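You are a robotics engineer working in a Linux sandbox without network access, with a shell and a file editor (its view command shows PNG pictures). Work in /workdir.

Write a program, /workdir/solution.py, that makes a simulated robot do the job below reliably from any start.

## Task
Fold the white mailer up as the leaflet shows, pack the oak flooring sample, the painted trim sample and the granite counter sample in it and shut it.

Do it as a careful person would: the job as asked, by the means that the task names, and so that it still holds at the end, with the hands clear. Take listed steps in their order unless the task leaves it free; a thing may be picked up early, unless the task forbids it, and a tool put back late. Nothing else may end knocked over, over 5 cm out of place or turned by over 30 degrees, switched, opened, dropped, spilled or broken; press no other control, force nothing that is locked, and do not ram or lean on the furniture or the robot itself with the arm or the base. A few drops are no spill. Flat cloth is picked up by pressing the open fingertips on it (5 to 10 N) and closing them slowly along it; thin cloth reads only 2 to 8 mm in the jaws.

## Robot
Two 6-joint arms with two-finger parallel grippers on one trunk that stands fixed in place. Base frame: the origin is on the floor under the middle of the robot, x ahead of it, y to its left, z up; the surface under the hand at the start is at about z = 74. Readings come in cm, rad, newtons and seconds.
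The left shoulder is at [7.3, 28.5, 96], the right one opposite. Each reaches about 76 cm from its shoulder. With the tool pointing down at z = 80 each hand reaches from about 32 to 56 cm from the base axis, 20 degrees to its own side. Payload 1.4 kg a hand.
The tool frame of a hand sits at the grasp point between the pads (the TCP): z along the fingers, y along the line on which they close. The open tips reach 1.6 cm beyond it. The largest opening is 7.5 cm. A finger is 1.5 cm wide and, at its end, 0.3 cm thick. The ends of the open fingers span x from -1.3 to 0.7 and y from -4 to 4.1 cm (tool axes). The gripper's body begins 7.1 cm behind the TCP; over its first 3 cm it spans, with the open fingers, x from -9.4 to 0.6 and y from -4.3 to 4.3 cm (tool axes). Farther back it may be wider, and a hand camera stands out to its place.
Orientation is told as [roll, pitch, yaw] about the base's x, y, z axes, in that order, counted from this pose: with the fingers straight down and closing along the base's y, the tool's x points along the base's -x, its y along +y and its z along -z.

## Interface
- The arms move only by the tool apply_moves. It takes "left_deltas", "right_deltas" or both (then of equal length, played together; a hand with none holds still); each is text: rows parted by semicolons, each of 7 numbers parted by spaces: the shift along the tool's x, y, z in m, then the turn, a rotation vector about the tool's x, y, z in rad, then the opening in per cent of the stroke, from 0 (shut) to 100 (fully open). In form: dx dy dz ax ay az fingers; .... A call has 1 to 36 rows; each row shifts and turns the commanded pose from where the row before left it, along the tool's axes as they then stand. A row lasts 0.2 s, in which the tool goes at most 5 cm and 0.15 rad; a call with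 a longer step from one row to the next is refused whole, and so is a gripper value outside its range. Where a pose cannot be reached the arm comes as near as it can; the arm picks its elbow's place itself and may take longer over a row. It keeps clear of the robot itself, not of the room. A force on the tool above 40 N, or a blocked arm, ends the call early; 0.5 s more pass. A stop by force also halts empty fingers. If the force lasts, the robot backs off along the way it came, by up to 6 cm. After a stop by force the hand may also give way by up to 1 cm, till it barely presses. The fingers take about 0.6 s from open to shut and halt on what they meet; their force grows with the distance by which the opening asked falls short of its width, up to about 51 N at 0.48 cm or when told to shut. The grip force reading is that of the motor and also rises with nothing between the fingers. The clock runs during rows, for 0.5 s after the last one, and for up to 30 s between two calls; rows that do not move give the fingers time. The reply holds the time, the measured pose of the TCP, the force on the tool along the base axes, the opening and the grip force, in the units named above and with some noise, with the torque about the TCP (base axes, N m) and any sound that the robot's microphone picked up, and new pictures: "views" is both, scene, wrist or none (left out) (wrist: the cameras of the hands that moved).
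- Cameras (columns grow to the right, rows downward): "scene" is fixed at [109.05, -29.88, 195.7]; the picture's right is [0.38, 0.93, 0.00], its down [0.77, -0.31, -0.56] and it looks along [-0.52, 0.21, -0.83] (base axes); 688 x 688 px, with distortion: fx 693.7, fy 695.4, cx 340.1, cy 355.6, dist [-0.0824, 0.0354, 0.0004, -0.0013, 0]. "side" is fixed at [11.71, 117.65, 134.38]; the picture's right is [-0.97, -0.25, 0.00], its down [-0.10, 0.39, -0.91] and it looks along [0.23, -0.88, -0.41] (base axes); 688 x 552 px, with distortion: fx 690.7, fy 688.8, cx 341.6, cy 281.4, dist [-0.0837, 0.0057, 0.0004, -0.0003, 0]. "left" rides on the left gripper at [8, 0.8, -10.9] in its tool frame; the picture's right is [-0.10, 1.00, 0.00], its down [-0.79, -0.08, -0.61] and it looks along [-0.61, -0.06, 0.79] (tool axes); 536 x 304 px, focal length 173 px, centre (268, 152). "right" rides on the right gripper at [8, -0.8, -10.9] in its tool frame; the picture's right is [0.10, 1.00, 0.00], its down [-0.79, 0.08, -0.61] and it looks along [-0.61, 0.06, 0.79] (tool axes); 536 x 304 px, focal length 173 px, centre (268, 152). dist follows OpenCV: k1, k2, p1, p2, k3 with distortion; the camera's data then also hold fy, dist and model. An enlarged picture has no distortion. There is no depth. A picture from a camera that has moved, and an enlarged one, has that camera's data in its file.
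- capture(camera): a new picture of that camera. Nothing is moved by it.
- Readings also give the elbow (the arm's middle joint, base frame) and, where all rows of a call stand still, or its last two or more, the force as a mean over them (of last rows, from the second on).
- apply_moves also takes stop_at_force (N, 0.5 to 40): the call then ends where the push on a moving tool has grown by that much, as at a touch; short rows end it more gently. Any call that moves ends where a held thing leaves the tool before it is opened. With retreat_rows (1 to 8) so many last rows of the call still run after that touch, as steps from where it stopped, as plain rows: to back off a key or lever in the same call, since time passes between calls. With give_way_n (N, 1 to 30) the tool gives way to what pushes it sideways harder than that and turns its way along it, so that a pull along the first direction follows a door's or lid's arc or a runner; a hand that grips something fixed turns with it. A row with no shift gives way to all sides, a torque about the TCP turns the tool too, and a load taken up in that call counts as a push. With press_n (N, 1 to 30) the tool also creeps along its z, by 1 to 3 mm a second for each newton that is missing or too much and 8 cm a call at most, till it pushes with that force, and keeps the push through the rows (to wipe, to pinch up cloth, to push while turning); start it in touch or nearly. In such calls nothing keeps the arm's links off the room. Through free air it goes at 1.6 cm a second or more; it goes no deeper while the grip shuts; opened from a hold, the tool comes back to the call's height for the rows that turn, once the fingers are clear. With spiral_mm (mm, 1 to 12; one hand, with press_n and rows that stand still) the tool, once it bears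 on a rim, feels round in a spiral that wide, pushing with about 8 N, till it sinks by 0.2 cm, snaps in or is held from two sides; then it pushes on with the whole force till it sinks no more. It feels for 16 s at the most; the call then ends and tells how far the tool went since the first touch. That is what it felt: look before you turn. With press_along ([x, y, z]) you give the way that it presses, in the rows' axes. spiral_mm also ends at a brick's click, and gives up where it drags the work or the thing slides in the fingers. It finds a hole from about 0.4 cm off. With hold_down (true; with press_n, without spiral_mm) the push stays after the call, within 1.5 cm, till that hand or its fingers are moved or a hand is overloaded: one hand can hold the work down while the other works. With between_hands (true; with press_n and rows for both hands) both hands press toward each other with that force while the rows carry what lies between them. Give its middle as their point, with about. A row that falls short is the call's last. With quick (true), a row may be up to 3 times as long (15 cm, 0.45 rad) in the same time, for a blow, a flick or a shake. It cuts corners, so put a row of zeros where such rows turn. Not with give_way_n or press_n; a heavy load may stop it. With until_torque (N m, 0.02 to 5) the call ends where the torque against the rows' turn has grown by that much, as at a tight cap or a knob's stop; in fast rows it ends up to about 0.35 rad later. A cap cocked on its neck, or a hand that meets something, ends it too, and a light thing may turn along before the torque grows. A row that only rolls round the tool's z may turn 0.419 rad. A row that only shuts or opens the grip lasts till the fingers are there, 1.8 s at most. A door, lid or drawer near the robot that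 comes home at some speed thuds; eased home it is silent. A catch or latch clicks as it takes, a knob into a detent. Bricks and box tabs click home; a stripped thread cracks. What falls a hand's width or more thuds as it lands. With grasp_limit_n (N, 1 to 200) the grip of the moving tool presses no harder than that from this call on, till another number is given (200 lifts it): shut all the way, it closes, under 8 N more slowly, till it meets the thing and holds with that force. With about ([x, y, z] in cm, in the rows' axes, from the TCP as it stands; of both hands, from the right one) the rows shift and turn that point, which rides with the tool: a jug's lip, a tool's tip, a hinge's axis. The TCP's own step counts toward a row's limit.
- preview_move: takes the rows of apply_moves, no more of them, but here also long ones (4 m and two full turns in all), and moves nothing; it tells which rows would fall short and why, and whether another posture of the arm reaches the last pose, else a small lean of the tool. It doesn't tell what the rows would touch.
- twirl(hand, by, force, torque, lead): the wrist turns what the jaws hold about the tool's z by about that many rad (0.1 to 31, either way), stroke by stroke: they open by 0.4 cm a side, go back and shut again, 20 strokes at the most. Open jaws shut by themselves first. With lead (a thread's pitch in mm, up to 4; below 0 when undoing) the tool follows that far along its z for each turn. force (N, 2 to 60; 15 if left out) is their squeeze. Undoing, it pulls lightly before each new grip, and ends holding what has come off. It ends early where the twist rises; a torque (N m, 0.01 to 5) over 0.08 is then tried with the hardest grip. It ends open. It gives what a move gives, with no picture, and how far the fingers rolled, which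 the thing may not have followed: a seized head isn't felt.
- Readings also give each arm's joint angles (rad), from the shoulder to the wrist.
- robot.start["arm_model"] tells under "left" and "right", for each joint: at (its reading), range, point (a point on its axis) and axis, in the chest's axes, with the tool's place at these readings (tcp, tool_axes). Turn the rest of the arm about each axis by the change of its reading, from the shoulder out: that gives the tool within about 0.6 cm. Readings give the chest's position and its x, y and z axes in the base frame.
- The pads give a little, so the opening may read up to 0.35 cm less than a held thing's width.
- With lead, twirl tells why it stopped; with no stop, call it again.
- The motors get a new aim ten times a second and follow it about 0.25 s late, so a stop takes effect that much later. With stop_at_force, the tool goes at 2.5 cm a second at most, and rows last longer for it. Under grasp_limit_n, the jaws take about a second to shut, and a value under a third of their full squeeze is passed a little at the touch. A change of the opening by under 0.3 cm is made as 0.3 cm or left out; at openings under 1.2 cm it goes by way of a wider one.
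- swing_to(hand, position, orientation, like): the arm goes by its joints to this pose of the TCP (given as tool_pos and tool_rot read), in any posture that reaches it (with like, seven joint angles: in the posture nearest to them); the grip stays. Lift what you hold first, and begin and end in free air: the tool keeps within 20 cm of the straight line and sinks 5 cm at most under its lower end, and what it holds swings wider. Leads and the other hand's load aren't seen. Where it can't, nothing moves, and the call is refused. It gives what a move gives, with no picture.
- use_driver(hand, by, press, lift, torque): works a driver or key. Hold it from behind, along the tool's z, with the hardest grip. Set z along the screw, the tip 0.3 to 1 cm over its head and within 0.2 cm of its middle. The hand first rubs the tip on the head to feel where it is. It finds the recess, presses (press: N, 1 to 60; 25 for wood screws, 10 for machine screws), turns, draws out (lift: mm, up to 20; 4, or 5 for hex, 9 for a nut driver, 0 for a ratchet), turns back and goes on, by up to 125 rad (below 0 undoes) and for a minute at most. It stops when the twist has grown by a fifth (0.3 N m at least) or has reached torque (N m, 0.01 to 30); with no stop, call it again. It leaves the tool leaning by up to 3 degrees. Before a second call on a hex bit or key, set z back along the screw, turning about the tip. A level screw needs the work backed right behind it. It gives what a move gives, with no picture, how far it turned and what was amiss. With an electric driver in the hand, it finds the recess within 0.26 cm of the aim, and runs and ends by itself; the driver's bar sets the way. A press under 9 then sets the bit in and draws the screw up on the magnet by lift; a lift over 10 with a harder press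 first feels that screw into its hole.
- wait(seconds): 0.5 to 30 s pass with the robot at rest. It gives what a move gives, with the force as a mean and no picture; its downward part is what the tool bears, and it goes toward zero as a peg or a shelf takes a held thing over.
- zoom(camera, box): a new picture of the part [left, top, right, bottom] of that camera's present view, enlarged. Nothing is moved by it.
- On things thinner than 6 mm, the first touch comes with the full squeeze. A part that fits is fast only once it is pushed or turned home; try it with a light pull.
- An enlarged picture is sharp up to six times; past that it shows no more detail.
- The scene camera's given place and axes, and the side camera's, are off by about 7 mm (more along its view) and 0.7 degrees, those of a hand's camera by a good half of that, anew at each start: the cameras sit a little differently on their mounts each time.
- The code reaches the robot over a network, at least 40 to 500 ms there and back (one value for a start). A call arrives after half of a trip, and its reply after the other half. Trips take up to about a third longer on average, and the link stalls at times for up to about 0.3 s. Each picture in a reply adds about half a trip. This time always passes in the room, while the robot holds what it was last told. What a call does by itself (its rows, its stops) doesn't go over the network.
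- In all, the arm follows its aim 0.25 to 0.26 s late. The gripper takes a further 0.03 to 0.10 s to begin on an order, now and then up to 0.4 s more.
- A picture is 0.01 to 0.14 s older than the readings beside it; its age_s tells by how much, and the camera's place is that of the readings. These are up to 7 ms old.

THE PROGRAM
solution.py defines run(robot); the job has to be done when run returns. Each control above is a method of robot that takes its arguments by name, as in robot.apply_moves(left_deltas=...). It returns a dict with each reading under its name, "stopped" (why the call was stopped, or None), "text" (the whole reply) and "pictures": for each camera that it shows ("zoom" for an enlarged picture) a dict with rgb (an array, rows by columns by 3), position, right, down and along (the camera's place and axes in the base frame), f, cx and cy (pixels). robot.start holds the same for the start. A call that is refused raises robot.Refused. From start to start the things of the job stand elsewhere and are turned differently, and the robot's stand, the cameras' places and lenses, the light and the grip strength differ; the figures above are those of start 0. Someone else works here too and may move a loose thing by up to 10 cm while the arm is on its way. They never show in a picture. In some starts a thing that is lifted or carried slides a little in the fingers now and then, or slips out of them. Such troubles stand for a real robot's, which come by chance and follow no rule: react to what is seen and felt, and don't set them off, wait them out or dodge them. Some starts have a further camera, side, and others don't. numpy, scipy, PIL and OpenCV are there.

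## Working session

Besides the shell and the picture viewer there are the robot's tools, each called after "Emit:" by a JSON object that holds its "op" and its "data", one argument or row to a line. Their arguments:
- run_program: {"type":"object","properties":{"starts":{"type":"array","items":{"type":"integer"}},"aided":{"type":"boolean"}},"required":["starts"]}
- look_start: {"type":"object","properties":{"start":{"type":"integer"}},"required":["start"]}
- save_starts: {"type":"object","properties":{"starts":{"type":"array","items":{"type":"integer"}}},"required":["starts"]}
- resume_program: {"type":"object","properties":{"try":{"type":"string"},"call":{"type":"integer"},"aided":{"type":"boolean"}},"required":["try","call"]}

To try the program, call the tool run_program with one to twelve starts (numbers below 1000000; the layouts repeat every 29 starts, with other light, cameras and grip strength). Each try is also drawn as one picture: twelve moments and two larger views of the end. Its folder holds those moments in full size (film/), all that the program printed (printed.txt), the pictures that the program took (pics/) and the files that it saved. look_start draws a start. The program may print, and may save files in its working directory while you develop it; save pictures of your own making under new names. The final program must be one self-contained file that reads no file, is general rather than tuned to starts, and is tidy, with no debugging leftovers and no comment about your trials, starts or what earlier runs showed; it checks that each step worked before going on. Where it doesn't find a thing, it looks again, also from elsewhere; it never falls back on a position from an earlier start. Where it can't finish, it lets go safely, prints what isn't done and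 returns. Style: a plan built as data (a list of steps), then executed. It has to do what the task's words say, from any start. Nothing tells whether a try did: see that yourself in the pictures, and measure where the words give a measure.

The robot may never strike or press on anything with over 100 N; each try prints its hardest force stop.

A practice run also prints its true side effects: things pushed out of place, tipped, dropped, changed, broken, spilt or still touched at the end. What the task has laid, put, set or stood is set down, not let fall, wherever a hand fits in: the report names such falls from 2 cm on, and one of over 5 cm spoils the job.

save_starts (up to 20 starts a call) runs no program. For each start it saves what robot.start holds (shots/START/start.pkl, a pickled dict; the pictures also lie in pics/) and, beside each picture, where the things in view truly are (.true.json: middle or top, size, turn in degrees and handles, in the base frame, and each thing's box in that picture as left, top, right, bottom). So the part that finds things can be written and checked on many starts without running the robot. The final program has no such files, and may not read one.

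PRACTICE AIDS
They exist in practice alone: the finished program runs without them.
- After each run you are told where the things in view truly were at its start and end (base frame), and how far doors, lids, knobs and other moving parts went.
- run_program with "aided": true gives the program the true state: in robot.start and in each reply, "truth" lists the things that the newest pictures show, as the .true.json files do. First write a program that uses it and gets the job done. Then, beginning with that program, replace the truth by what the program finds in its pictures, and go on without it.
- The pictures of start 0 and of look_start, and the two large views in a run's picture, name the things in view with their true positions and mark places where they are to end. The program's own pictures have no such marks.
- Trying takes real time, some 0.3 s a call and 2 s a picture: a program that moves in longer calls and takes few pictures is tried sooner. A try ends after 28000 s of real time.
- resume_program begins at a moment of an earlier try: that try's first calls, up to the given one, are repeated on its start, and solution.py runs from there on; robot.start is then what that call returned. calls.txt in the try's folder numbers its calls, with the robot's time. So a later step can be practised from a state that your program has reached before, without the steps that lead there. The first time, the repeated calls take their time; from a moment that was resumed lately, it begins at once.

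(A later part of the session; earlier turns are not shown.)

```bash
cd /workdir/dev; cat src/40_hands.py src/50_steps.py
```

```text
# ---------------------------------------------------------------- moves in the mailer's frame

def tool(heading=0, lean=0, bank=0):
    """A turn of the left tool: about the vertical, then fingers forward, then fingers toward its right."""
    return about(Z, heading) @ about(Y, -lean) @ about(X, -bank) @ DOWN


class Hands:
    """The moves that the steps are made of."""

    def __init__(self, rig, eyes):
        self.rig, self.eyes = rig, eyes

    def frame(self, side, place=None):
        """The matrix and origin that take the mailer's frame, mirrored for the right side, to the base."""
        x, y, heading = self.eyes.place if place is None else place
        return about(Z, heading) @ np.diag([1, side, 1]), vec(x, y, TABLE)

    def key(self, side, at, turn, gap=0, finger=0, push=(0, 0, 0), pace=3, place=None):
        """The key with the fingertips' middle (or the pad of finger +1 or -1) at a point."""
        axes, origin = self.frame(side, place)
        position = origin + axes @ (vec(*at) - turn @ (FINGERTIP + finger * gap / 2 * Y))
        return Key(position, axes @ turn @ np.diag([1, side, 1]), gap, axes @ vec(*push), pace)

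    def tip(self, side, finger=0):
        """Where the fingertips have got to."""
        arm, (axes, origin) = self.rig.arms[side], self.frame(side)
        position, turn = arm.pose()
        return axes.T @ (position + turn @ (FINGERTIP + side * finger * arm.gap / 2 * Y) - origin)

    def move(self, side, *keys, **options):
        self.rig.move({side: keys}, **options)

    def route(self, side, key, height=9):
        """Keys that go up to the height, swing over and come down to the key."""
        arm = self.rig.arms[side]
        start, end = (k._replace(position=vec(*k.position[:2], max(k.position[2], TABLE + height + 1.6)),
                                 push=np.zeros(3), pace=4) for k in (arm.key, key))
        return [arm.key._replace(push=np.zeros(3))] * 2 * bool(arm.key.push.any()) + [start] + arm.swing(start, end) + [key]

    def reach(self, keys, height=9):
        """Brings the hands to keys in free air."""
        paths = {side: self.route(side, key, height) for side, key in keys.items()}
        if len(paths) == 2:
            shifts = [key.position[1] - self.rig.arms[side].key.position[1] for side, key in keys.items()]
            behind = RIGHT if sum(shifts) > 0 else LEFT
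            paths[behind] = [self.rig.arms[behind].key] * int(min(6, abs(sum(shifts)) / 4)) + paths[behind]
        self.rig.move(paths)
        for side in keys:
            self.rig.settle(side)

    def rest_key(self, side):
        return self.key(side, (-4, 25, 13), tool(-30, 15), FULL_GAP)

    def rest(self, *sides):
        self.reach({side: self.rest_key(side) for side in sides})

    def let_go(self, side, gap, away):
        """Eases off where the hand stands, opens it and takes it away."""
        arm = self.rig.arms[side]
        key = Key(*arm.pose(), arm.key.gap, np.zeros(3), 3)
        self.move(side, key, key._replace(gap=gap), key._replace(gap=gap),
                  key._replace(gap=gap, position=key.position + self.frame(side)[0] @ away))

    @staticmethod
    def moved(key, start, end):
        """The key as it lies once the mailer has gone from one place to another."""
        turn = about(Z, end[2] - start[2])
        return key._replace(position=vec(*end[:2], 0) + turn @ (key.position - vec(*start[:2], 0)), turn=turn @ key.turn)

    def carry(self, sides, place):
        """Takes the mailer to a place with the hands that grip it."""
        start = self.eyes.place
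        self.rig.move({side: [self.moved(self.rig.arms[side].key, start, on)._replace(push=-3 * Z, pace=1.2)
                              for on in np.linspace(start, place, 5)[1:]] for side in sides})
        self.eyes.look('carried')

    def press_keys(self, side, at, turn, force):
        """The keys above a point of the flat card, on it and pressing on it."""
        return (self.key(side, (*at, 2.5), turn), self.key(side, (*at, 0), turn, pace=1.3),
                self.key(side, (*at, CARD), turn, push=-force * Z))

    def floor_hold(self, side):
        return self.press_keys(side, (4, 6), tool(-10, 5, 15), 20)

    def arrive(self, side, key, hold, height=9):
        """Brings one hand to a key in free air, and the other down on the blank unless it is there already."""
        held = self.rig.arms[-side].key
        if held.push.any() and np.linalg.norm(held.position - hold[-1].position) < 1.2:
            self.reach({side: key}, height)
        else:
            self.reach({side: key, -side: hold[0]}, height)
            self.move(-side, *hold[1:])

    def lift_edge(self, side, hinge, width, bank, top):
        """Presses a pad against a side flap's edge and swings it up, while the other hand holds the blank.

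        A short first stroke leaves the edge a little off the table, where the pad gets a sure purchase on it.
        """
        def key(at, **more):
            return self.key(side, at, tool(0, 0, bank), 5.5, 1, **more)

        def preload():
            return [key(edge, push=-share * press * Y - 3.5 * Z, pace=0.8) for share in (0, 0.5, 1)]

        def swung(angle, load=1):
            ray, onward = vec(0, cos(angle), sin(angle)), vec(0, -sin(angle), cos(angle))
            push = np.interp(angle, (0, 10), (-1, 1.5)) * onward - np.interp(angle, (20, 60), (press, 3)) * ray
            return key(edge - width * Y + np.interp(angle, (70, 105), (width, width - 1)) * ray, push=load * push, pace=5)

        edge, press = vec(*hinge, 0) + width * Y, 7.5
        self.arrive(side, key(edge + 1.4 * Y + 2.6 * Z), self.floor_hold(-side))
        self.move(side, key(edge + 1.4 * Y - 0.2 * Z, pace=1.4), key(edge + 1.4 * Y, push=-3 * Z), *preload())
        log('      pre', np.round(self.tip(side, 1) - edge, 2), 'F', (self.frame(side)[0].T @ self.rig.arms[side].force).round(0))
        edge = self.tip(side, 1) - max(0, (self.tip(side, 1) - edge)[1] - 0.3) * Y
        self.move(side, *map(swung, (0, 5, 10, 16, 22)), swung(22, 0), key(edge + Y + Z), key(edge + Y), key(edge + Y, push=-3 * Z),
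                  *preload(), *map(swung, (0, 7, 16, *np.linspace(32, top, 5), top, top, top)), swung(top, 0),
                  key(edge - width * Y + vec(0, 1.5, 14), pace=2))

    def crease(self, side, hinge, flat, normal, radius, turn, start, end, dwell, force, overlap=0):
        """Keys that push a flap round its hinge with the shut fingers, keep it there and let it come back.

        While the flap is too low for the tips to get under it, its edge lies `overlap` up the fingers.
        """
        def key(angle, push, pace=1.4):
            ray, onward = cos(angle) * flat + sin(angle) * normal, cos(angle) * normal - sin(angle) * flat
            at = hinge + radius * ray - 0.6 * onward
            if overlap and turn[:, 2] @ onward < 0:
                at = at + overlap * (ray + turn[:, 2])
            return self.key(side, at, turn, push=push * onward, pace=pace)

        keys = [key(angle, force) for angle in np.linspace(start, end, 2 + int((end - start) / 20))]
        return keys + keys[-1:] * round(dwell / 0.2) + [key(end - 20, 0), key(end - 40, 0)]


# ---------------------------------------------------------------- the steps

HANDLE = 56
BANKS = (11, 8, 14, 11, 6, 17)


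class Job(Hands):
    locked = {}

    def slide_to(self, place):
        """Drags the blank by a fingertip on each side wall."""
        turn, at, start = tool(-65, 10, 0), (0, 13), self.eyes.place.copy()
        places = np.linspace(start, place, 2 + int(np.linalg.norm((place - start) * [1, 1, 0.25]) / 1.2))
        paths = {}
        for side in SIDES:
            keys = [self.key(side, (*at, CARD), turn, push=-8 * Z, pace=2, place=p) for p in places]
            pull = unit(keys[-1].position - keys[0].position + 1e-6)
            paths[side] = [*self.press_keys(side, at, turn, 8), *(k._replace(push=k.push + 6 * pull) for k in keys[1:]),
                           keys[-1]._replace(push=keys[-1].push + 7 * pull),
                           *[self.key(side, (*at, CARD), turn, place=place)] * 2, self.key(side, (*at, 4), turn, place=place)]
        self.reach({side: keys[0] for side, keys in paths.items()})
        self.rig.move({side: keys[1:] for side, keys in paths.items()})
        self.eyes.look('slid')

    def lift_back_ear(self, side, attempt=0):
        self.lift_edge(side, (8.4 - 0.5 * (attempt % 3), 9), 4.85, BANKS[attempt], 90)
        self.eyes.look('ear lifted')

    def fold_back_ear(self, side):
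        turn, hinge = tool(0, 12, 25), vec(8.4, 9, 0.15)
        self.arrive(side, self.key(side, hinge + (0, 6, 6), turn), self.floor_hold(-side), 7)
        self.move(side, self.key(side, hinge + (0, 6, 1), turn, pace=2),
                  *self.crease(side, hinge, Y, Z, 3.6, turn, 30, 172, 1.6, 2, 1.2), self.key(side, hinge + (0, 0, 8), turn))
        self.eyes.look('ear folded')

    def inner_rise(self, side):
        return sum(self.eyes.angle[sided(side, name)] for name in ("outer wall", "wall top", "inner wall"))

    def lift_inner_wall(self, side, attempt=0):
        self.lift_edge(side, (0, 16.9), 6.9, BANKS[attempt], 90)
        self.eyes.look('inner lifted')

    def flap_key(self, side, angle, along, gap, pitch=0, slide=0, **more):
        """The key with the jaws on an inner wall that stands at an angle, with the floor tipped about its front crease."""
        tip, hinge = about(Y, -pitch), vec(-5.4, 0, 0.15)
        at = vec(2, 16.9 + along * cos(angle), 0.4 + along * sin(angle))
        return self.key(side, hinge + tip @ (at - hinge) + slide * X, tip @ tool(0, 0, 90 - angle), gap, **more)

    def take_inner_wall(self, side):
        def by_edge(beyond, **more):
            return self.key(side, edge - beyond * turn[:, 2], turn, 4.5, **more)

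        rise, turn = max(self.inner_rise(side), 33), tool(0, 0, 90 - HANDLE)
        edge = vec(2, 16.9 + 6.9 * cos(rise), 0.3 + 6.9 * sin(rise))
        self.arrive(side, by_edge(3), self.floor_hold(-side), 11)
        self.move(side, by_edge(-1.6, pace=1.6), self.flap_key(side, HANDLE, 3.2, 4.5, pace=1),
                  *[self.flap_key(side, HANDLE, 2.4, 0)] * 3, self.flap_key(side, HANDLE, 2.4, 0, push=-2 * Z), grasp_limit_n=60)
        self.eyes.look('flap gripped')
        if self.rig.arms[side].gap < 0.12:
            raise Trouble("the flap is not in the jaws")

    def crease_front_wall(self, side):
        """Tips the floor forward by a side flap, so that the table bends the front wall."""
        top, slide = 72, 44 - (self.eyes.place[0] - 5.4)
        keys = [self.flap_key(side, HANDLE, 2.4, 0, pitch, min(slide, 3 * sin(2 * pitch) + 33 * (1 - cos(pitch))), push=-3 * Z, pace=1.8)
                for pitch in np.linspace(0, top, 13)]
        ending = [self.flap_key(side, 42, along, gap, 0, 0.7) for along, gap in ((2.4, 0), (2.4, 3), (2.4, 3), (9.5, 3))]
        self.rest(-side)
        self.move(side, *keys, *keys[-1:] * 5)
        self.eyes.look('tipped')
        self.move(side, *keys[::-1], *ending)
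        self.eyes.look('front creased')

    def fold_front_wall(self, side):
        """Bends the front wall well past upright with the near finger's pad, so that it stays standing."""
        def key(angle, shift=(0, 0, 0), force=3, **more):
            ray, onward = vec(-cos(angle), 0, sin(angle)), vec(sin(angle), 0, cos(angle))
            at = vec(-5.4, 5, 0.15) + (7.06 * ray - 2 * Z if angle < 90 else 5.06 * ray) - 0.15 * onward + shift
            return self.key(side, at, tool(-90, 30), np.interp(angle, (45, 110), (7, 3.2)), -1,
                            push=force * (onward - np.interp(angle, (40, 70), (1, 0)) * ray), **{"pace": 1.4, **more})

        start = max(self.eyes.angle["front wall"], 27)
        self.arrive(side, key(start, (-1.3, 0, 6), 0, pace=3), self.press_keys(-side, (4.2, 4), tool(-10, 5, 24), 21), 10)
        self.move(side, key(start, (-1.3, 0, 0), 0, pace=2), key(start, force=0),
                  *(key(angle) for angle in np.linspace(start, 145, 8)), *[key(145)] * 3)
        self.eyes.look('front over')
        blocked = self.tip(side, -1)[2]
        for force in range(14, 32, 2):
            self.move(side, *[key(145)._replace(push=force * self.frame(side)[0] @ vec(0.3, 0, -0.95))] * 3)
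            log('    force', force, '%.2f' % (blocked - self.tip(side, -1)[2]))
            if blocked - self.tip(side, -1)[2] > 1.1:
                break
        self.rig.wait(3)
        self.eyes.look('front over')
        self.move(side, key(145))
        self.move(side, key(130, force=0), key(100, force=0), self.wall_key(side, 5.4, 5, pace=1.5))
        self.eyes.look('front folded')

    def take_back_ear(self, side, goal):
        """Grips a back ear and gives the keys that take the back wall to an angle by it."""
        def key(angle, gap, back=0, **more):
            turn = tool(0, 5 + angle - wall)
            along, out = 4.2, 2.3
            at = vec(5.4 + along * cos(angle) - out * sin(angle), 9, 0.15 + along * sin(angle) + out * cos(angle))
            return self.key(side, at - back * turn[:, 2], turn, gap, **more)

        wall = self.eyes.angle["back wall"]
        self.reach({side: key(wall, 4, 5)})
        self.eyes.look('over ear')
        wall = self.eyes.angle["back wall"]
        self.move(side, key(wall, 4, 4), key(wall, 4, pace=1.5), key(wall, 0), key(wall, 0), grasp_limit_n=60)
        return [key(angle, 0, push=-(3 + angle / 20) * Z, pace=1) for angle in np.linspace(wall, goal, 2 + int((goal - wall) / 7))]

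    def wall_key(self, side, height, gap, **more):
        """The key with the jaws over the upright front wall's top edge."""
        return self.key(side, (-5.4, 5.3, height), tool(-90, 41), gap, **more)

    def hold_front_wall(self, side):
        if np.linalg.norm(self.rig.arms[side].key.position - self.wall_key(side, 5.4, 5).position) > 1.5:
            self.reach({side: self.wall_key(side, 10, 5)})
        self.move(side, self.wall_key(side, 5.4, 5, pace=2), *[self.wall_key(side, 5.4, 0)] * 2,
                  self.wall_key(side, 5.4, 0, push=-7 * Z), grasp_limit_n=40)
        self.eyes.look('wall held')

    def release_front_wall(self, side):
        self.let_go(side, 3, 6 * Z + 3 * Y)
        self.eyes.look('released')

    def fold_front_ear(self, side):
        turn, hinge = tool(-90, 46, 8), vec(-5.7, 9, 4.2)
        start = min(0, self.eyes.angle[sided(side, "front ear")])
        behind = hinge + about(Z, -start) @ vec(-2.3, 3.4, 0)
        self.reach({side: self.key(side, behind + 6 * Z, turn)})
        self.move(side, self.key(side, behind, turn, pace=2),
                  *self.crease(side, hinge, Y, X, 3.4, turn, start, 160, 2.0, 1.5), self.key(side, hinge + (3, 3, 6), turn))
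        self.eyes.look('front ear')

    def raise_back_wall(self):
        self.move(LEFT, *self.take_back_ear(LEFT, 48))
        self.eyes.look('back half')
        self.release_front_wall(RIGHT)
        stroke = self.take_back_ear(RIGHT, 90)
        self.eyes.look('both')
        before = self.eyes.place.copy()
        self.carry(SIDES, vec(38, 0.7 * before[1], 0))
        stroke = [self.moved(key, before, self.eyes.place) for key in stroke]
        self.let_go(LEFT, 4, 6 * Z - 3 * X)
        self.move(LEFT, self.scoop_key(LEFT, 24, 12, 10, 48, pace=4))
        self.eyes.look('left off')
        self.move(RIGHT, *stroke)
        self.eyes.look('back held')

    def scoop_key(self, side, y, z, lean, bank, gap=0, **more):
        """The key with the inner finger's tip at a point of the side's cross-section."""
        return self.key(side, (0.8, y, z), about(X, -bank) @ tool(0, lean), gap, -1, **{"pace": 1.2, **more})

    def raise_side(self, side):
        """Lifts the outer wall by the foot of the inner one, gets under it and pushes it upright."""
        def by_foot(angle):
            ray = vec(0, cos(angle), sin(angle))
            return self.scoop_key(side, *(vec(0, 9.33, 0.15) + 8.1 * ray)[1:], 10, 48, push=-3 * ray)

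        edge = 16.9 + 6.9 * cos(max(25, self.inner_rise(side)))
        self.reach({side: self.scoop_key(side, edge + 2.5, 3.5, 10, 48)}, 10)
        self.move(side, self.scoop_key(side, edge + 1, 0.9, 10, 48), self.scoop_key(side, 18.6, 0.8, 10, 48),
                  *map(by_foot, (5, 15, 25, 35, 45, 55, 65, 65)), self.scoop_key(side, 17.5, 5.5, 10, 48), self.scoop_key(side, 18, 1.6, 10, 48))
        self.eyes.look('outer half')
        self.move(side, *(self.scoop_key(side, *point) for point in (
            (15.2, 1.2, 10, 48), (14.7, 3.7, 16, 56), (13.6, 6.8, 24, 64, 3), (11.8, 10, 34, 64, 6.4), (8.8, 10.9, 42, 58, 7), (6, 10, 42, 50, 6.4))))
        self.eyes.look('outer up')

    def ridge_key(self, side, z, gap, force=0, **more):
        return self.key(side, (1.5, 9, z), tool(0, 42), gap, push=-force * Z, **more)._replace(lever=vec(0.6, 0, -5.6))

    def roll_side(self, side):
        self.move(side, *(self.scoop_key(side, y, z, 42, bank, gap) for y, z, bank, gap in (
            (4.8, 8.3, 34, 5.8), (4.4, 6.3, 16, 5.4), (5.2, 4.6, 5, 4.4))))
        self.eyes.look('inner down')

    def seat_side(self, side):
        """Presses the ridge level, squeezes the inner wall home and eases off, till the tabs drop into their slots."""
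        def press(gap, force, rows=1):
            return [self.ridge_key(side, 2.2, gap, force, pace=1)] * rows

        before = self.rig.clicks
        self.move(side, self.ridge_key(side, 3.2, 3, pace=1), *press(2.4, 8), grasp_limit_n=60)
        for squeeze in (12, 17, 8, 20, 14):
            for tag, keys in (('level', press(2.4, 19, 5)), ('squeeze', press(2.4, squeeze) + press(0, squeeze, 6)), ('open', press(1.4, 20, 4)),
                              ('ease', [key for force in range(18, 4, -2) for key in press(2, force)])):
                self.move(side, *keys)
                self.eyes.look(tag)
            if self.rig.clicks - before >= 2:
                break
        self.locked[side] = self.rig.clicks - before >= 2
        self.move(side, *press(2, 22, 4))
        self.eyes.look('home')
        self.move(side, *press(0, 12, 4), grasp_limit_n=25)
        self.eyes.look('clamped')

    def release_back_ear(self):
        self.let_go(RIGHT, 2, 6 * Z)
        self.eyes.look('ear let go')

    def release_side(self, side):
        self.let_go(side, 3, 8 * Z - 2 * X)
        self.eyes.look('side let go')

    def pack(self, name, layer):
        t = self.eyes.samples[name]; width = t['size'][1]
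        side = LEFT if (about(Z, -self.eyes.place[2]) @ (vec(*t['centre']) - vec(*self.eyes.place[:2], 0)))[1] > 0 else RIGHT
        arm = self.rig.arms[side]

        def grip(place, lean, height, gap, **more):
            return self.key(side, (0, 0, 0.35 + 0.55 * sin(lean) + height), tool(-90, lean), gap, place=place, **more)

        def ease(place, lean):
            return min(0.25, *(arm.solve(*grip(place, lean, height, 0)[:2])[1] for height in (0, 5))) - lean / 1000

        place, lean = max(((vec(*t['centre'][:2], t['yaw'] + turn), lean) for turn in (90, -90) for lean in (25, 32, 40)), key=lambda c: ease(*c))
        log('     ', name, side, place, lean, ease(place, lean))
        if ease(place, lean) < 0:
            raise Trouble("out of reach")
        axes, origin = self.frame(side)
        x, y, _ = axes.T @ (vec(*place[:2], 0) - origin)
        over = grip(place, lean, 4, FULL_GAP)
        self.reach({side: over._replace(position=over.position + max(0, 28 - y) * axes[:, 1] * (x > 0)), -side: self.rest_key(-side)}, 10)
        self.move(side, over)
        self.move(side, grip(place, lean, 0, FULL_GAP, pace=1.3), *[grip(place, lean, 0, 0)] * 3, grasp_limit_n=60)
        self.eyes.look('gripped')
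        floor = CARD + 1.6 * layer
        beside = self.key(side, (-1, 23, 11), tool(-90, lean))
        axes, origin = self.frame(side)
        x, y, _ = axes.T @ (vec(*place[:2], 0) - origin)
        wide = grip(place, lean, 5, 0)
        wide = wide._replace(position=wide.position + max(0, 28 - y) * axes[:, 1] * (x > 0))
        self.move(side, grip(place, lean, 3, 0, pace=1.5), wide, *arm.swing(wide, beside), grip(None, lean, 10.5, 0))
        self.eyes.look('over box')
        self.move(side, grip(None, lean, floor + 1, 0, pace=1.8), grip(None, lean, floor, 0, pace=0.6), grip(None, lean, floor, 0, push=-3 * Z))
        self.eyes.look('set down')
        self.move(side, *[grip(None, lean, floor, width + 0.7)] * 4, grip(None, lean, 11, width + 0.7, pace=2), beside._replace(gap=width + 0.7))
        self.eyes.look('packed')

    def on_lid(self, tilt, bend, beyond, y):
        """A point on the tuck, or for `beyond` below 0 on the lid, with the lid tilted forward from upright."""
        angle = tilt + bend * (beyond > 0)
        hinge = vec(5.4 + 7.06 * cos(self.eyes.angle["back wall"]), y, 7.2)
        return hinge + 10.39 * vec(-sin(tilt), 0, cos(tilt)) + beyond * vec(-sin(angle), 0, cos(angle))

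    def lid_tilt(self):
        return self.eyes.angle["back wall"] + self.eyes.angle["lid"] - 90

    def hold_lid(self, side):
        """Clamps the lid's edge together with the flat wing beside it."""
        def clamp(tilt, y, gap, **more):
            return self.key(side, self.on_lid(tilt, 0, -6.3, y), about(Y, -tilt) @ tool(-89, 73), gap, **more)

        tilt = self.lid_tilt()
        self.reach({side: clamp(tilt, 16, 5), -side: self.wing_key(-side, -15, 10, 1)}, 14)
        self.move(side, clamp(tilt, 7.2, 5, pace=2), *[clamp(tilt, 7.2, 0)] * 3, clamp(0, 7.2, 0, push=-5 * Z), grasp_limit_n=200)
        self.eyes.look('lid held')

    def release_lid(self, side):
        self.let_go(side, 3, 11 * Y + 3 * Z)
        self.eyes.look('lid let go')

    def wing_key(self, side, angle, radius, gap, **more):
        """The key with the jaws' front finger at an angle round a wing's hinge."""
        turn = tool(np.interp(angle, (60, 140), (-78, -89)), 70)
        return self.key(side, (5.4 - radius * sin(angle), 8.2 + radius * cos(angle), 11.4), turn, gap, -1, **more)

    def fold_wing(self, side):
        self.move(side, self.wing_key(side, -15, 8, 1), self.wing_key(side, -20, 4.2, 1),
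                  *(self.wing_key(side, angle, radius, gap, pace=1.2) for angle, radius, gap in (
                      (10, 4.2, 0), (35, 4.2, 2), (60, 4.2, 5), (85, 4, 6), (110, 3.6, 6), (130, 3.4, 5))))
        self.eyes.look('wing swept')
        self.move(side, self.wing_key(side, 160, 3, 2.4, pace=1), *[self.wing_key(side, 174, 3, 0)] * 6, grasp_limit_n=40)
        self.eyes.look('wing pinched')

    def fold_tuck(self):
        """Sweeps the tuck forward and down with one finger and squeezes it against the lid, which the other hand holds."""
        def key(bend, radius, force=0, gap=None, **more):
            turn = tool(np.interp(bend, (70, 130), (-80, -89)), 70)
            gap = np.interp(bend, (20, 80), (2, 6.6)) if gap is None else gap
            return self.key(LEFT, self.on_lid(0, bend, radius, np.interp(bend, (100, 150), (3.6, 5.2))), turn, gap, -1,
                            push=force * vec(-cos(bend), 0, -sin(bend)), place=place, **{"pace": 1.4, **more})

        def braced(key):
            return held._replace(push=-key.push * (1, 1, 0.5), lever=held.turn.T @ (key.position - held.position))

        held, place = self.rig.arms[RIGHT].key, self.eyes.place.copy()
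        behind = self.lid_tilt() * 3.4 + self.eyes.angle["tuck"] - 25
        self.reach({LEFT: key(behind, 5.2, pace=3)._replace(position=key(behind, 5.2).position + 9 * Y)}, 20)
        self.move(LEFT, key(behind, 5.2, pace=2), key(-5, 5.2))
        force, bend = 6, 25
        for _ in range(9):
            keys = [key(angle, np.interp(angle, (20, 100), (5, 3.7)), force) for angle in (bend - 10, bend)]
            self.rig.move({LEFT: keys, RIGHT: [braced(k) for k in keys]})
            lag = (keys[-1].position - self.rig.arms[LEFT].pose()[0]) @ unit(keys[-1].push)
            log('    bend', bend, 'force %.1f lag %.2f' % (force, lag), keys[-1].position - self.rig.arms[LEFT].pose()[0])
            self.eyes.look('tuck over')
            force = np.clip(force + 1.3 * lag, 4.5, 10)
            if lag < 1:
                if bend == 125:
                    break
                bend += 25
        self.rig.move({LEFT: [key(145, 3.4, 3, 3.4, pace=0.8), key(165, 3, 1, 1.4, pace=0.8), *[key(174, 2.8, 0, 0)] * 18], RIGHT: [held]}, grasp_limit_n=30)
        self.eyes.look('tuck pinched')
        self.move(LEFT, key(150, 3.4, 0, 3.5), key(120, 4.4, 0, 6), key(80, 5, 0, 6),
                  key(80, 5, 0, 6)._replace(position=key(80, 5, 0, 6).position + 11 * Y, pace=3), self.wing_key(LEFT, -15, 10, 1))
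        self.eyes.look('tuck folded')

    def release_wings(self):
        self.rig.wait(2)
        self.rig.move({side: [self.wing_key(side, 130, 3.4, 5, pace=1.5), self.wing_key(side, 90, 4, 6), self.wing_key(side, 30, 9, 6)] for side in SIDES})
        self.eyes.look('wings let go')

    def shut_lid(self):
        def straddle(tilt, bend, y=5.3, slack=0, down=3.3, **more):
            ends = self.on_lid(tilt, bend, -3.3, y), self.on_lid(tilt, bend, down, y)
            fingers, span = tool(-78, 70)[:, 2], ends[0] - ends[1]
            span = span - Y * (span @ fingers) / fingers[1]
            turn = np.column_stack([cross(unit(span), fingers), unit(span), fingers])
            gap = min(FULL_GAP, np.linalg.norm(span) + 0.35 + slack)
            return self.key(LEFT, sum(ends) / 2 - (0.55 + slack / 2) * turn[:, 0], turn, gap, **more)

        def press(tilt, roll, lean, gap=FULL_GAP, **more):
            turn = tool(-78, lean) @ about(Z, roll)
            return self.key(LEFT, self.on_lid(tilt, 0, -3.3, 5.3) + 0.15 * Z - 0.55 * turn[:, 0], turn, gap, 1, **more)

        tilt, bend = self.lid_tilt(), self.eyes.angle["tuck"]
        self.rig.move({LEFT: [straddle(tilt, bend, 13, 2)], RIGHT: [self.wing_key(RIGHT, 30, 14, 6)]})
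        self.rig.settle(LEFT)
        self.eyes.look('by lid')
        self.move(LEFT, straddle(tilt, bend, slack=2, pace=2), straddle(tilt, bend))
        force, stages = 4.5, [((12, 100, 3.3), (24, 110, 3.3)), ((36, 116, 3.3), (46, 120, 3.2)), ((56, 122, 3), (64, 122, 2.7))]
        for _ in range(6):
            keys = [straddle(t, b, down=d, pace=1, push=force * vec(-0.25, 0, -1)) for t, b, d in stages[0]]
            self.move(LEFT, *keys)
            lag = self.rig.arms[LEFT].pose()[0][2] - keys[-1].position[2]
            log('    force %.1f lag %.2f' % (force, lag), keys[-1].position - self.rig.arms[LEFT].pose()[0])
            self.eyes.look('lid on')
            force = np.clip(force + 1.5 * lag, 2, 10)
            stages = stages[1:] if lag < 0.7 else [stages[0][-1:]] + stages[1:]
            if not stages:
                break
        down = -force * Z
        self.move(LEFT, straddle(71, 114, down=2.2, pace=0.8, push=down), press(76, 10, 66, 5.5, pace=0.8, push=down), press(83, -5, 58, pace=0.8, push=down),
                  press(90, -10, 45, pace=0.8, push=down))
        self.eyes.look('lid down')
        before = self.rig.clicks
        for force in (8, 12, 16, 20, 25):
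            self.move(LEFT, *[press(90, -10, 45, push=-force * Z)] * 5)
            self.eyes.look('lid pressed')
            if self.rig.clicks > before:
                break
        self.move(LEFT, press(90, -10, 45), self.key(LEFT, (-3, 8, 14), tool(-78, 45), FULL_GAP, pace=1.5))
        self.eyes.look('lid let go')
        self.rig.wait(3)
        self.eyes.look('end')
```

```bash
cd /workdir/dev; cat exp/head.py src/30_truth.py pre.py t.py resume.py lg.sh lay.py; for f in exp/e2[2-9].py exp/e3*.py; do echo "## $f"; cat $f; done
```

```text
import pickle, traceback
np.set_printoptions(suppress=True, precision=2, linewidth=200)
def log(*a):
    open('log.txt', 'a').write(' '.join(str(x) for x in a) + '\n')
STARTS = {0:(31.9,-15.1),1:(27.4,-9.0),2:(28.7,-6.6),3:(29.7,3.5),4:(31.4,-7.4),5:(41.1,-4.9),6:(46.6,-1.5),7:(36.2,-7.3),8:(27.7,2.4),9:(42.3,-3.1),10:(38.4,-13.7),11:(42.4,-3.4),12:(43.0,-4.9),13:(39.1,-1.0),14:(41.3,10.7),15:(27.5,-10.3),16:(44.5,0.8),17:(42.9,-3.2),18:(44.2,-13.9),19:(36.2,-24.5),20:(46.0,8.7),21:(42.6,-1.4),22:(42.2,9.3),23:(42.8,-4.4),24:(41.0,3.7),25:(39.4,3.9),26:(38.7,8.5),27:(33.1,4.4),28:(34.7,-6.1)}
def which(place): return min(STARTS, key=lambda s: np.hypot(*(vec(*STARTS[s]) - place[:2])))
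class Tap:
    """Records every call."""
    def __init__(s, robot): s.r = robot; s.start = robot.start; s.Refused = robot.Refused; s.n = 0; s.rec = []; s.keep('start', {}, robot.start)
    def keep(s, name, kw, r):
        s.rec.append((name, kw, {k: v for k, v in r.items() if k != 'pictures'}, {c: {**p, 'rgb': cv2.imencode('.png', p['rgb'])[1]} for c, p in r.get('pictures', {}).items() if c != 'zoom'}))
    def dump(s): pickle.dump(s.rec, open('rec.pkl', 'wb'))
    def __getattr__(s, name):
        if name == 'snap': raise AttributeError(name)
        f = getattr(s.r, name)
        def call(**kw):
            r = f(**kw); s.n += 1; s.keep(name, kw, r)
            extra = [l for l in r['text'].split('\n') if not l.startswith(('t:', 'left_', 'right_', 'chest', 'truth')) and 'pics/' not in l and 'joints allow' not in l and l.strip()]
            if extra and name not in ('zoom', 'capture'): log('   call', s.n, '|'.join(extra)[:230])
            return r
        return call
HOLDING = ('crease_front_wall', 'carry', 'rock_back', 'take_front_wall', 'fold_front_wall', 'hold_front_wall', 'fold_front_ear', 'raise_back_wall', 'roll_side', 'clamp_side', 'push_front_wall', 'leave_front_wall', 'raise_side', 'seat_side', 'release_back_ear', 'fold_wing', 'release_lid', 'pack')
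states = {}
def play(J, steps):
    troubles = 0
    for step in steps:
        check = step[-1] if callable(step[-1]) else None
        name, *a = step[:-1] if check else step
        if name == 'slide_to' and check(): continue
        for attempt in range(6 if name.startswith('lift') else 3):
            log('==', name, a, 'call', J.rig.robot.n)
            states[J.rig.robot.n] = ({s: {**m.__dict__, 'key': tuple(m.key)} for s, m in J.rig.arms.items()}, J.eyes.place.copy(), dict(J.eyes.angle), dict(J.eyes.samples))
            pickle.dump(states, open('states.pkl', 'wb'))
            try: getattr(J, name)(*a, *([attempt] if name.startswith('lift') else []))
            except Trouble as e:
                log('TROUBLE', e)
                for s in SIDES: log('   ', NAME[s], J.tip(s), J.rig.arms[s].force, J.rig.arms[s].joints)
                J.eyes.look('TROUBLE'); J.rig.robot.dump()
                if str(e) != 'out of reach':
                    troubles += 1
                    if troubles > 5 or name in HOLDING: return
                    try:
                        for s in SIDES: J.let_go(s, 3, 8 * Z + 3 * Y)
                    except Trouble as e: return log('TROUBLE again', e)
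                    if not check and attempt < 1: continue
            except Exception: log(traceback.format_exc()); J.rig.robot.dump(); return
            J.rig.robot.dump()
            if not check or check(): break
        else:
            if name != 'slide_to': return log('GAVE UP')
    return True
import os
SHOOT=('outer half','inner down','flap gripped','front creased','front folded','wall held','slid','rocked','straddled','right off','front ear','released','ear lifted','ear folded','inner lifted','over ear','left off','back held','outer up','clamped','side let go','gripped','over box','packed','lid held','tuck folded','lid let go','wings let go','by lid','end')
class Eyes:
    """Stand-in for vision: reads the truth."""
    def __init__(self, rig):
        self.rig=rig; self.angle={n:0. for n in CREASES}; self.place=np.zeros(3); self.n=0; self.shown={}; self.samples={}; self.note(rig.reply)
    def note(self,r):
        for t in r.get('truth') or []:
            n=t['name']
            if n=='white mailer': self.tilt=t.get('tilt') or 0; h=wrapped(t['yaw']+90); self.place=vec(*(np.array(t['centre'][:2])-(5.4 if self.angle['back wall']>5 else -5.4)*(1-cos(self.tilt))*vec(cos(h),sin(h))),h)
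            elif 'now' in t and n.startswith('white mailer'): self.angle[n[13:].replace('lid wing','wing').replace('tuck flap','tuck')]=t['now']
            elif 'sample' in n: self.samples[n]=t
    def look(self,tag='',at=(0,0,4),rad=24):
        if self.angle['right outer wall']>80 and self.angle['right inner wall']>80: at=(0,0,9); rad=26
        R=self.rig.robot
        if hasattr(R,'snap'): self.note(self.rig.take(R.wait(.3))); R.snap(tag)
        else:
            if not hasattr(self,'fixed'):
                try: self.fixed='side',R.capture(camera='side')['pictures']['side']
                except R.Refused: self.fixed='scene',R.capture(camera='scene')['pictures']['scene']
            name,cam=self.fixed
            P=vec(*self.place[:2],TABLE)+about(Z,self.place[2])@vec(*at)-cam['position']; u,v=vec(P@cam['right'],P@cam['down'])/(P@cam['along'])*cam['f']+[cam['cx'],cam['cy']]; r=rad*cam['f']/np.linalg.norm(P); H,W=cam['rgb'].shape[:2]
            if tag in SHOOT:
                for c in ('left','right'): self.note(R.capture(camera=c))
            if tag in ('back held','side let go','wings let go','end'): self.note(R.capture(camera='scene'))
            o=R.zoom(camera=name,box=[int(max(0,u-r)),int(max(0,v-r*H/W)),int(min(W,u+r)),int(min(H,v+r*H/W))]); self.note(o)
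            im=o['pictures']['zoom']['rgb'][...,::-1].copy(); cv2.putText(im,'%d %s'%(self.n,tag),(3,22),0,.8,(0,255,255),2); cv2.imwrite('s%02d.png'%self.n,im); self.n+=1
        if tag not in os.environ.get("QUIET","").split(","): log('%d %-12s t%.0f'%(self.n-1,tag,self.rig.reply['t']),np.round(self.place,1),'tilt %.0f'%self.tilt,' '.join('%s=%.0f'%(''.join(w[0] for w in n.split()) if ' ' in n else n,a) for n,a in self.angle.items() if abs(a-self.shown.get(n,0))>1.5 and not self.shown.update({n:a})),*([] if hasattr(R,'snap') else ['\n        ']+['%s tip %s gap %.2f F %s'%(NAME[s][0],np.round(about(Z,-self.place[2])@(a.pose()[0]+a.pose()[1]@FINGERTIP-vec(*self.place[:2],TABLE)),1),a.gap,np.round(a.force)) for s,a in self.rig.arms.items()]))


"""pre-flight: runs the built solution.py on the stand-in. usage: [RES=RUN:CALL] pre.py x y heading edge"""
import sys,os,pickle; sys.path.insert(0,'/workdir/dev'); import sim, numpy as np, mujoco
os.makedirs('/tmp/pre',exist_ok=True); os.chdir('/tmp/pre'); os.system('rm -f /tmp/pre/*')
a=[float(x) for x in sys.argv[1:]]
if os.environ.get('RES'):
    run,call=os.environ['RES'].split(':'); A,place,ang,S=pickle.load(open('/workdir/runs/%s/states.pkl'%run,'rb'))[int(call)]
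    r=sim.Robot(crease=1.3,box=place,edge=a[-1],samples={n:(*t['centre'][:2],t['yaw'],max(0,t['centre'][2]-74.8)) for n,t in S.items()})
    N={'fear':'front ear','bear':'back ear','outer':'outer wall','top':'wall top','inner':'inner wall','wing':'wing','front':'front wall','back':'back wall','lid':'lid','tuck':'tuck'}
    for i,n in enumerate(r.cn):
        v=ang[N[n] if n in N else {'L':'left ','R':'right '}[n[-1]]+N[n[:-1]]]; r.d.qpos[r.cq[i]]=np.radians(v); r.emax[i]=abs(v); r.set[i]=v if 'ear' in n or n=='front' or v<25 else .55*v
    for s,h in((1,'left'),(-1,'right')):
        r.d.qpos[r.qi[h]]=A[s]['joints']; r.d.qpos[r.fq[h]]=A[s]['gap']/200+.0006; r.cmd[h]=A[s]['told']; r.aim[h]=r.K[h].ik(*r.cmd[h])[0]; r.servo[h]=r.aim[h].copy(); r.g[h]=r.gs[h]=A[s]['key'][2]; r.lim[h]=8 if A[s]['gap']>.5 else 35
    mujoco.mj_forward(r.m,r.d); r.tick(5); r.start=r.reply('both')
else: r=sim.Robot(box=a[:3],edge=a[3])
r.every=float(os.environ.get('FILM',0))
g={'__name__':'sol'}; exec(open('/workdir/solution.py').read(),g); g['run'](r)
os.system('cut -c1-170 log.txt | grep -v "^     " | tail -%s'%os.environ.get('N','12')); print(r.near)
if r.film: r.sheet(cols=6,size=320,film=r.film[::1+len(r.film)//37])
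"""usage in scripts: from t import *; J=job(state or box...)"""
import sys,os,time,glob; sys.path.insert(0,'/workdir/dev')
import sim
from sim import pickle
def log(*a): print(*a)
def source(vis=False): return ''.join(open(f).read() for f in sorted(glob.glob('/workdir/dev/src/[1-5]*.py')) if ('truth' in f)<=(not vis) and ('eyes' in f)<=vis)
exec(source(os.environ.get('VIS')=='1'))
np.set_printoptions(suppress=True,precision=2,linewidth=200)
def job(state=None,**kw):
    r=sim.Robot(**kw)
    if state:
        r.load(open('/workdir/dev/st/%s.pk'%state,'rb').read()); r.start=r.reply('both')
    rig=Rig(r); J=Job(rig,Eyes(rig))
    if state:
        for s,a in pickle.load(open('/workdir/dev/st/%s.arm'%state,'rb')).items(): a['key']=Key(*a['key']); rig.arms[s].__dict__.update(a)
    return J,r
def keep(J,name):
    os.makedirs('/workdir/dev/st',exist_ok=True); open('/workdir/dev/st/%s.pk'%name,'wb').write(J.rig.robot.save())
    pickle.dump({s:{**a.__dict__,'key':tuple(a.key)} for s,a in J.rig.arms.items()},open('/workdir/dev/st/%s.arm'%name,'wb'))
def do(J,name,*a):
    r=J.rig.robot; r.hits={}; r.near={}; t=r.d.time
    try: getattr(J,name)(*a)
    except Trouble as e: print('TROUBLE',e,[v for k,v in J.rig.reply.items() if 'reach' in k]); r.snap('TROUBLE'); return False
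    finally:
        H={}
        for (a_,b),v in r.hits.items(): k=a_[0]+a_[2:] if a_[1] in 'pn' else a_; H[k+'>'+b]=max(H.get(k+'>'+b,0),v)
        print('==',name,a,'%.0fs'%(r.d.time-t),' '.join('%s:%s/%s/%s@%s'%(k,*v) for k,v in r.near.items()),'|',' '.join('%s %.0f'%x for x in H.items() if x[1]>.2))
    return True
"""resume.py RUN CALL: writes exp/state.py with the program's own state at that call"""
import sys,pickle,base64,numpy as np
S=pickle.load(open('/workdir/runs/%s/states.pkl'%sys.argv[1],'rb')); print(sorted(S))
open('/workdir/dev/exp/state.py','w').write('import base64\nSTATE = pickle.loads(base64.b64decode(%r))\n'%base64.b64encode(pickle.dumps(S[int(sys.argv[2])]))+'''def restore(J):
    for s, a in STATE[0].items(): J.rig.arms[s].__dict__.update({**a, 'key': Key(*a['key'])})
    J.eyes.place = STATE[1]; J.eyes.angle.update(STATE[2]); J.eyes.samples.update(STATE[3])
''')
#!/bin/bash
# usage: lg.sh 008_start7  -> one line per look
python3 - "$@" <<'P'
import sys,re
t=open('/workdir/runs/%s/log.txt'%sys.argv[1]).read()
t=t.replace(' \n         ',' | ').replace('np.float64','')
t=re.sub(r'\[\s+','[',t); t=re.sub(r'  +',' ',t); t=re.sub(r'\.(\s|\])',r'\1',t)
if len(sys.argv)>2 and sys.argv[2]=='s': t=re.sub(r' \| .*','',t)
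print('\n'.join(l[:260] for l in t.split('\n')))
P
"""layout facts + clearance of blank poses"""
import json,glob,sys,numpy as np,cv2
exec(open('/workdir/dev/src/10_model.py').read())
EDGE={**dict.fromkeys((1,2,3,8,15,27,19),16),**dict.fromkeys((0,4,7,13,26,28),21),**dict.fromkeys((6,10,17,21,22,24,25),26.3),**dict.fromkeys((5,9,11,12,14,16,18,20,23),31.3)}
def layout(s):
    T={}
    for f in glob.glob('/workdir/shots/%d/pics/*.true.json'%s):
        d=json.load(open(f)); d=d if isinstance(d,list) else d.get('things',d)
        for t in d: T[t['name']]=t
    b=T['white mailer']; return vec(*b['centre'][:2],wrapped(b['yaw']+90)),{n:(vec(*t['centre'][:2],t['yaw']),t['size']) for n,t in T.items() if 'sample' in n}
def put(p,pts): return np.asarray(pts)[:,:2]@about(Z,p[2])[:2,:2].T+p[:2]
def rect(size): return np.array([(a*size[0]/2,b*size[1]/2) for a,b in((1,1),(-1,1),(-1,-1),(1,-1))])
def clear(p,S):
    out={}
    for n,(q,size) in S.items():
        r=put(q,rect(size)); pts=np.vstack([np.linspace(a,b,8) for a,b in zip(r,np.roll(r,1,0))])
        out[n[:3]]=round(min(-cv2.pointPolygonTest(put(p,P.outline).astype('f4'),tuple(x),True) for P in PANELS.values() for x in pts),1)
    return out
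if __name__=='__main__':
    for s,goal in eval(sys.argv[1]):
        p,S=layout(s); C=[clear(q,S) for q in np.linspace(p,vec(*goal),8)]
        print(s,EDGE[s],p,goal,{k:min(c[k] for c in C) for k in C[0]},C[-1])
## exp/e22.py
def run(robot):
    rig = Rig(Tap(robot)); J = Job(rig, Eyes(rig)); s = which(J.eyes.place); log('start', s, J.eyes.place); A = J.eyes.angle
    goal = vec(*{24: (37, 1, 0), 25: (37, 2, 0), 9: (39, -2, 0), 7: (36, -7, 0), 2: (34.3, -9.7, 0), 13: (36, -2, 0), 28: (36, -6, 0), 0: (35, -11, 2), 6: (38, -3, 0)}[s])
    plan = [('slide_to', goal, lambda: np.linalg.norm((J.eyes.place - goal) * [1, .5, .25]) < 1.0)]
    for d in SIDES:
        plan += [('lift_back_ear', d, lambda d=d: A[sided(d, 'back ear')] > 26), ('fold_back_ear', d, lambda d=d: A[sided(d, 'back ear')] > 70), ('lift_inner_wall', d, lambda d=d: J.inner_rise(d) > 25 or A[sided(d, 'inner wall')] > 12)]
    plan += [('take_inner_wall', -1), ('crease_front_wall', -1), ('fold_front_wall', 1, lambda: A['front wall'] > 72), ('hold_front_wall', 1), ('fold_front_ear', -1), ('hold_front_wall', -1), ('release_front_wall', 1), ('fold_front_ear', 1), ('raise_back_wall',)]
    plan += [('raise_side', 1, lambda: A['left outer wall'] > 60), ('roll_side', 1), ('seat_side', 1), ('release_back_ear',)]
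    if not play(J, plan): return
    if not J.locked[1] and not play(J, [('push_front_wall', -1), ('seat_side', 1), ('leave_front_wall', -1)]): return
    if not J.locked[1]:
        play(J, [('release_side', 1)])
        return log('left not locked')
    if not play(J, [('raise_side', -1, lambda: A['right outer wall'] > 60), ('roll_side', -1), ('seat_side', -1), ('carry', SIDES, vec(38, 0, 0)), ('release_side', 1), ('release_side', -1)]): return
    if min(A['left outer wall'], A['right outer wall']) < 80: return log('sides not locked')
    plan = [('pack', n, i) for i, n in enumerate(('oak flooring sample', 'painted trim sample', 'granite counter sample'))]
    plan += [('fold_tuck',), ('fold_wing', 1), ('release_lid',), ('fold_wing', -1), ('release_wings',), ('shut_lid',)]
    play(J, plan)
## exp/e23.py
def run(robot):
    rig = Rig(Tap(robot)); J = Job(rig, Eyes(rig)); restore(J); A = J.eyes.angle
    if not play(J, [('raise_side', 1), ('roll_side', 1), ('seat_side', 1), ('release_back_ear',)]): return
    if not J.locked[1] and not play(J, [('push_front_wall', -1), ('seat_side', 1), ('leave_front_wall', -1)]): return
    if not J.locked[1]:
        play(J, [('release_side', 1)])
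        return log('left not locked')
    if not play(J, [('raise_side', -1), ('roll_side', -1), ('seat_side', -1), ('carry', SIDES, vec(38, 0, 0)), ('release_side', 1), ('release_side', -1)]): return
    if min(A['left outer wall'], A['right outer wall']) < 80: return log('sides not locked')
    plan = [('pack', n, i) for i, n in enumerate(('oak flooring sample', 'painted trim sample', 'granite counter sample'))]
    plan += [('fold_tuck',), ('fold_wing', 1), ('release_lid',), ('fold_wing', -1), ('release_wings',), ('shut_lid',)]
    play(J, plan)
## exp/e24.py
def run(robot):
    rig = Rig(Tap(robot)); J = Job(rig, Eyes(rig)); restore(J); A = J.eyes.angle
    if not play(J, [('release_back_ear',), ('push_front_wall', -1), ('seat_side', 1), ('leave_front_wall', -1)]): return
    if not J.locked[1]:
        play(J, [('release_side', 1)])
        return log('left not locked')
    if not play(J, [('raise_side', -1), ('roll_side', -1), ('seat_side', -1), ('carry', SIDES, vec(38, 0, 0)), ('release_side', 1), ('release_side', -1)]): return
    if min(A['left outer wall'], A['right outer wall']) < 80: return log('sides not locked')
    plan = [('pack', n, i) for i, n in enumerate(('oak flooring sample', 'painted trim sample', 'granite counter sample'))]
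    plan += [('fold_tuck',), ('fold_wing', 1), ('release_lid',), ('fold_wing', -1), ('release_wings',), ('shut_lid',)]
    play(J, plan)
## exp/e25.py
def run(robot):
    rig = Rig(Tap(robot)); J = Job(rig, Eyes(rig)); restore(J); A = J.eyes.angle
    play(J, [('fold_front_wall', 1)])
## exp/e26.py
def run(robot):
    rig = Rig(Tap(robot)); J = Job(rig, Eyes(rig)); restore(J); A = J.eyes.angle
    plan = [('fold_front_wall', 1), ('hold_front_wall', 1), ('fold_front_ear', -1), ('hold_front_wall', -1), ('release_front_wall', 1), ('fold_front_ear', 1), ('raise_back_wall',)]
    if not play(J, plan + [('raise_side', 1), ('roll_side', 1), ('seat_side', 1)]): return
    if not J.locked[1]: return log('left not locked')
    if not play(J, [('release_back_ear',), ('raise_side', -1), ('roll_side', -1), ('seat_side', -1), ('carry', SIDES, vec(38, 0, 0)), ('release_side', 1), ('release_side', -1)]): return
    if min(A['left outer wall'], A['right outer wall']) < 80: return log('sides not locked')
    plan = [('pack', n, i) for i, n in enumerate(('oak flooring sample', 'painted trim sample', 'granite counter sample'))]
    plan += [('fold_tuck',), ('fold_wing', 1), ('release_lid',), ('fold_wing', -1), ('release_wings',), ('shut_lid',)]
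    play(J, plan)
## exp/e27.py
def show(J, tag):
    r = J.rig.reply; z = J.rig.robot.capture(camera='left'); T = {t['name'][13:]: t for t in (r.get('truth') or []) + (z.get('truth') or [])}
    J.eyes.note(z); a = [T[k]['now'] if k in T else -1 for k in ('left outer wall', 'left wall top', 'left inner wall', 'left front ear', 'left back ear')]
    log(tag, 'gap %.2f grip %.1f' % (r['left_gripper_width'], r['left_gripper_force']), r.get('left_mean force'), np.round(J.tip(1), 2), a, 'sum %.1f' % sum(a[:3]), 'Y %.2f' % (9.33 - .68 * sin(a[1]) - 7.04 * sin(270 - sum(a[:3]))))
def run(robot):
    rig = Rig(Tap(robot)); J = Job(rig, Eyes(rig)); restore(J)
    try:
        J.carry(SIDES, vec(41, 1.2, -1))
        for gap, force, limit in ((2.4, 4, 25), (2.4, 12, 25), (2.4, 18, 25), (2.4, 24, 25), (2.4, 29, 25), (2.4, 33, 25), (0, 26, 3), (0, 26, 6), (0, 26, 10), (0, 26, 16), (0, 26, 30), (0, 26, 100), (1.3, 26, 25), (1.3, 33, 25), (0, 33, 6), (0, 20, 60), (2.2, 10, 25), (3, 0, 25), (5, 0, 25)):
            J.move(1, *[J.ridge_key(1, 2.2, gap, force)] * (7 if gap == 0 else 4), grasp_limit_n=limit)
            show(J, '%.1f %d %d' % (gap, force, limit))
    except Trouble as e: log('TROUBLE', e)
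    J.eyes.look('end'); rig.robot.dump()
## exp/e28.py
def run(robot):
    rig = Rig(Tap(robot)); J = Job(rig, Eyes(rig)); restore(J); A = J.eyes.angle
    if not play(J, [('roll_side', 1), ('seat_side', 1)]): return
    if not J.locked[1]: return log('left not locked')
    if not play(J, [('release_back_ear',), ('raise_side', -1), ('roll_side', -1), ('seat_side', -1), ('carry', SIDES, vec(38, 0, 0)), ('release_side', 1), ('release_side', -1)]): return
    if not J.locked[-1]: return log('right not locked')
    plan = [('pack', n, i) for i, n in enumerate(('oak flooring sample', 'painted trim sample', 'granite counter sample'))]
    plan += [('fold_tuck',), ('fold_wing', 1), ('release_lid',), ('fold_wing', -1), ('release_wings',), ('shut_lid',)]
    play(J, plan)
## exp/e29.py
def run(robot):
    rig = Rig(Tap(robot)); J = Job(rig, Eyes(rig)); restore(J); A = J.eyes.angle
    play(J, [('fold_tuck',), ('fold_wing', 1), ('release_lid',), ('fold_wing', -1), ('release_wings',), ('shut_lid',)])
## exp/e30.py
def run(robot):
    rig = Rig(Tap(robot)); J = Job(rig, Eyes(rig)); restore(J); A = J.eyes.angle
    play(J, [('hold_lid', 1), ('fold_wing', -1), ('release_lid', 1), ('carry', (-1,), vec(38, 0, 0)), ('fold_tuck',), ('fold_wing', 1), ('release_wings',), ('shut_lid',)])
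## exp/e31.py
def run(robot):
    rig = Rig(Tap(robot)); J = Job(rig, Eyes(rig)); restore(J); A = J.eyes.angle
    play(J, [('fold_tuck',), ('fold_wing', 1), ('release_wings',), ('shut_lid',)])
## exp/e32.py
def run(robot):
    rig = Rig(Tap(robot)); J = Job(rig, Eyes(rig)); restore(J); A = J.eyes.angle
    play(J, [('shut_lid',)])
```

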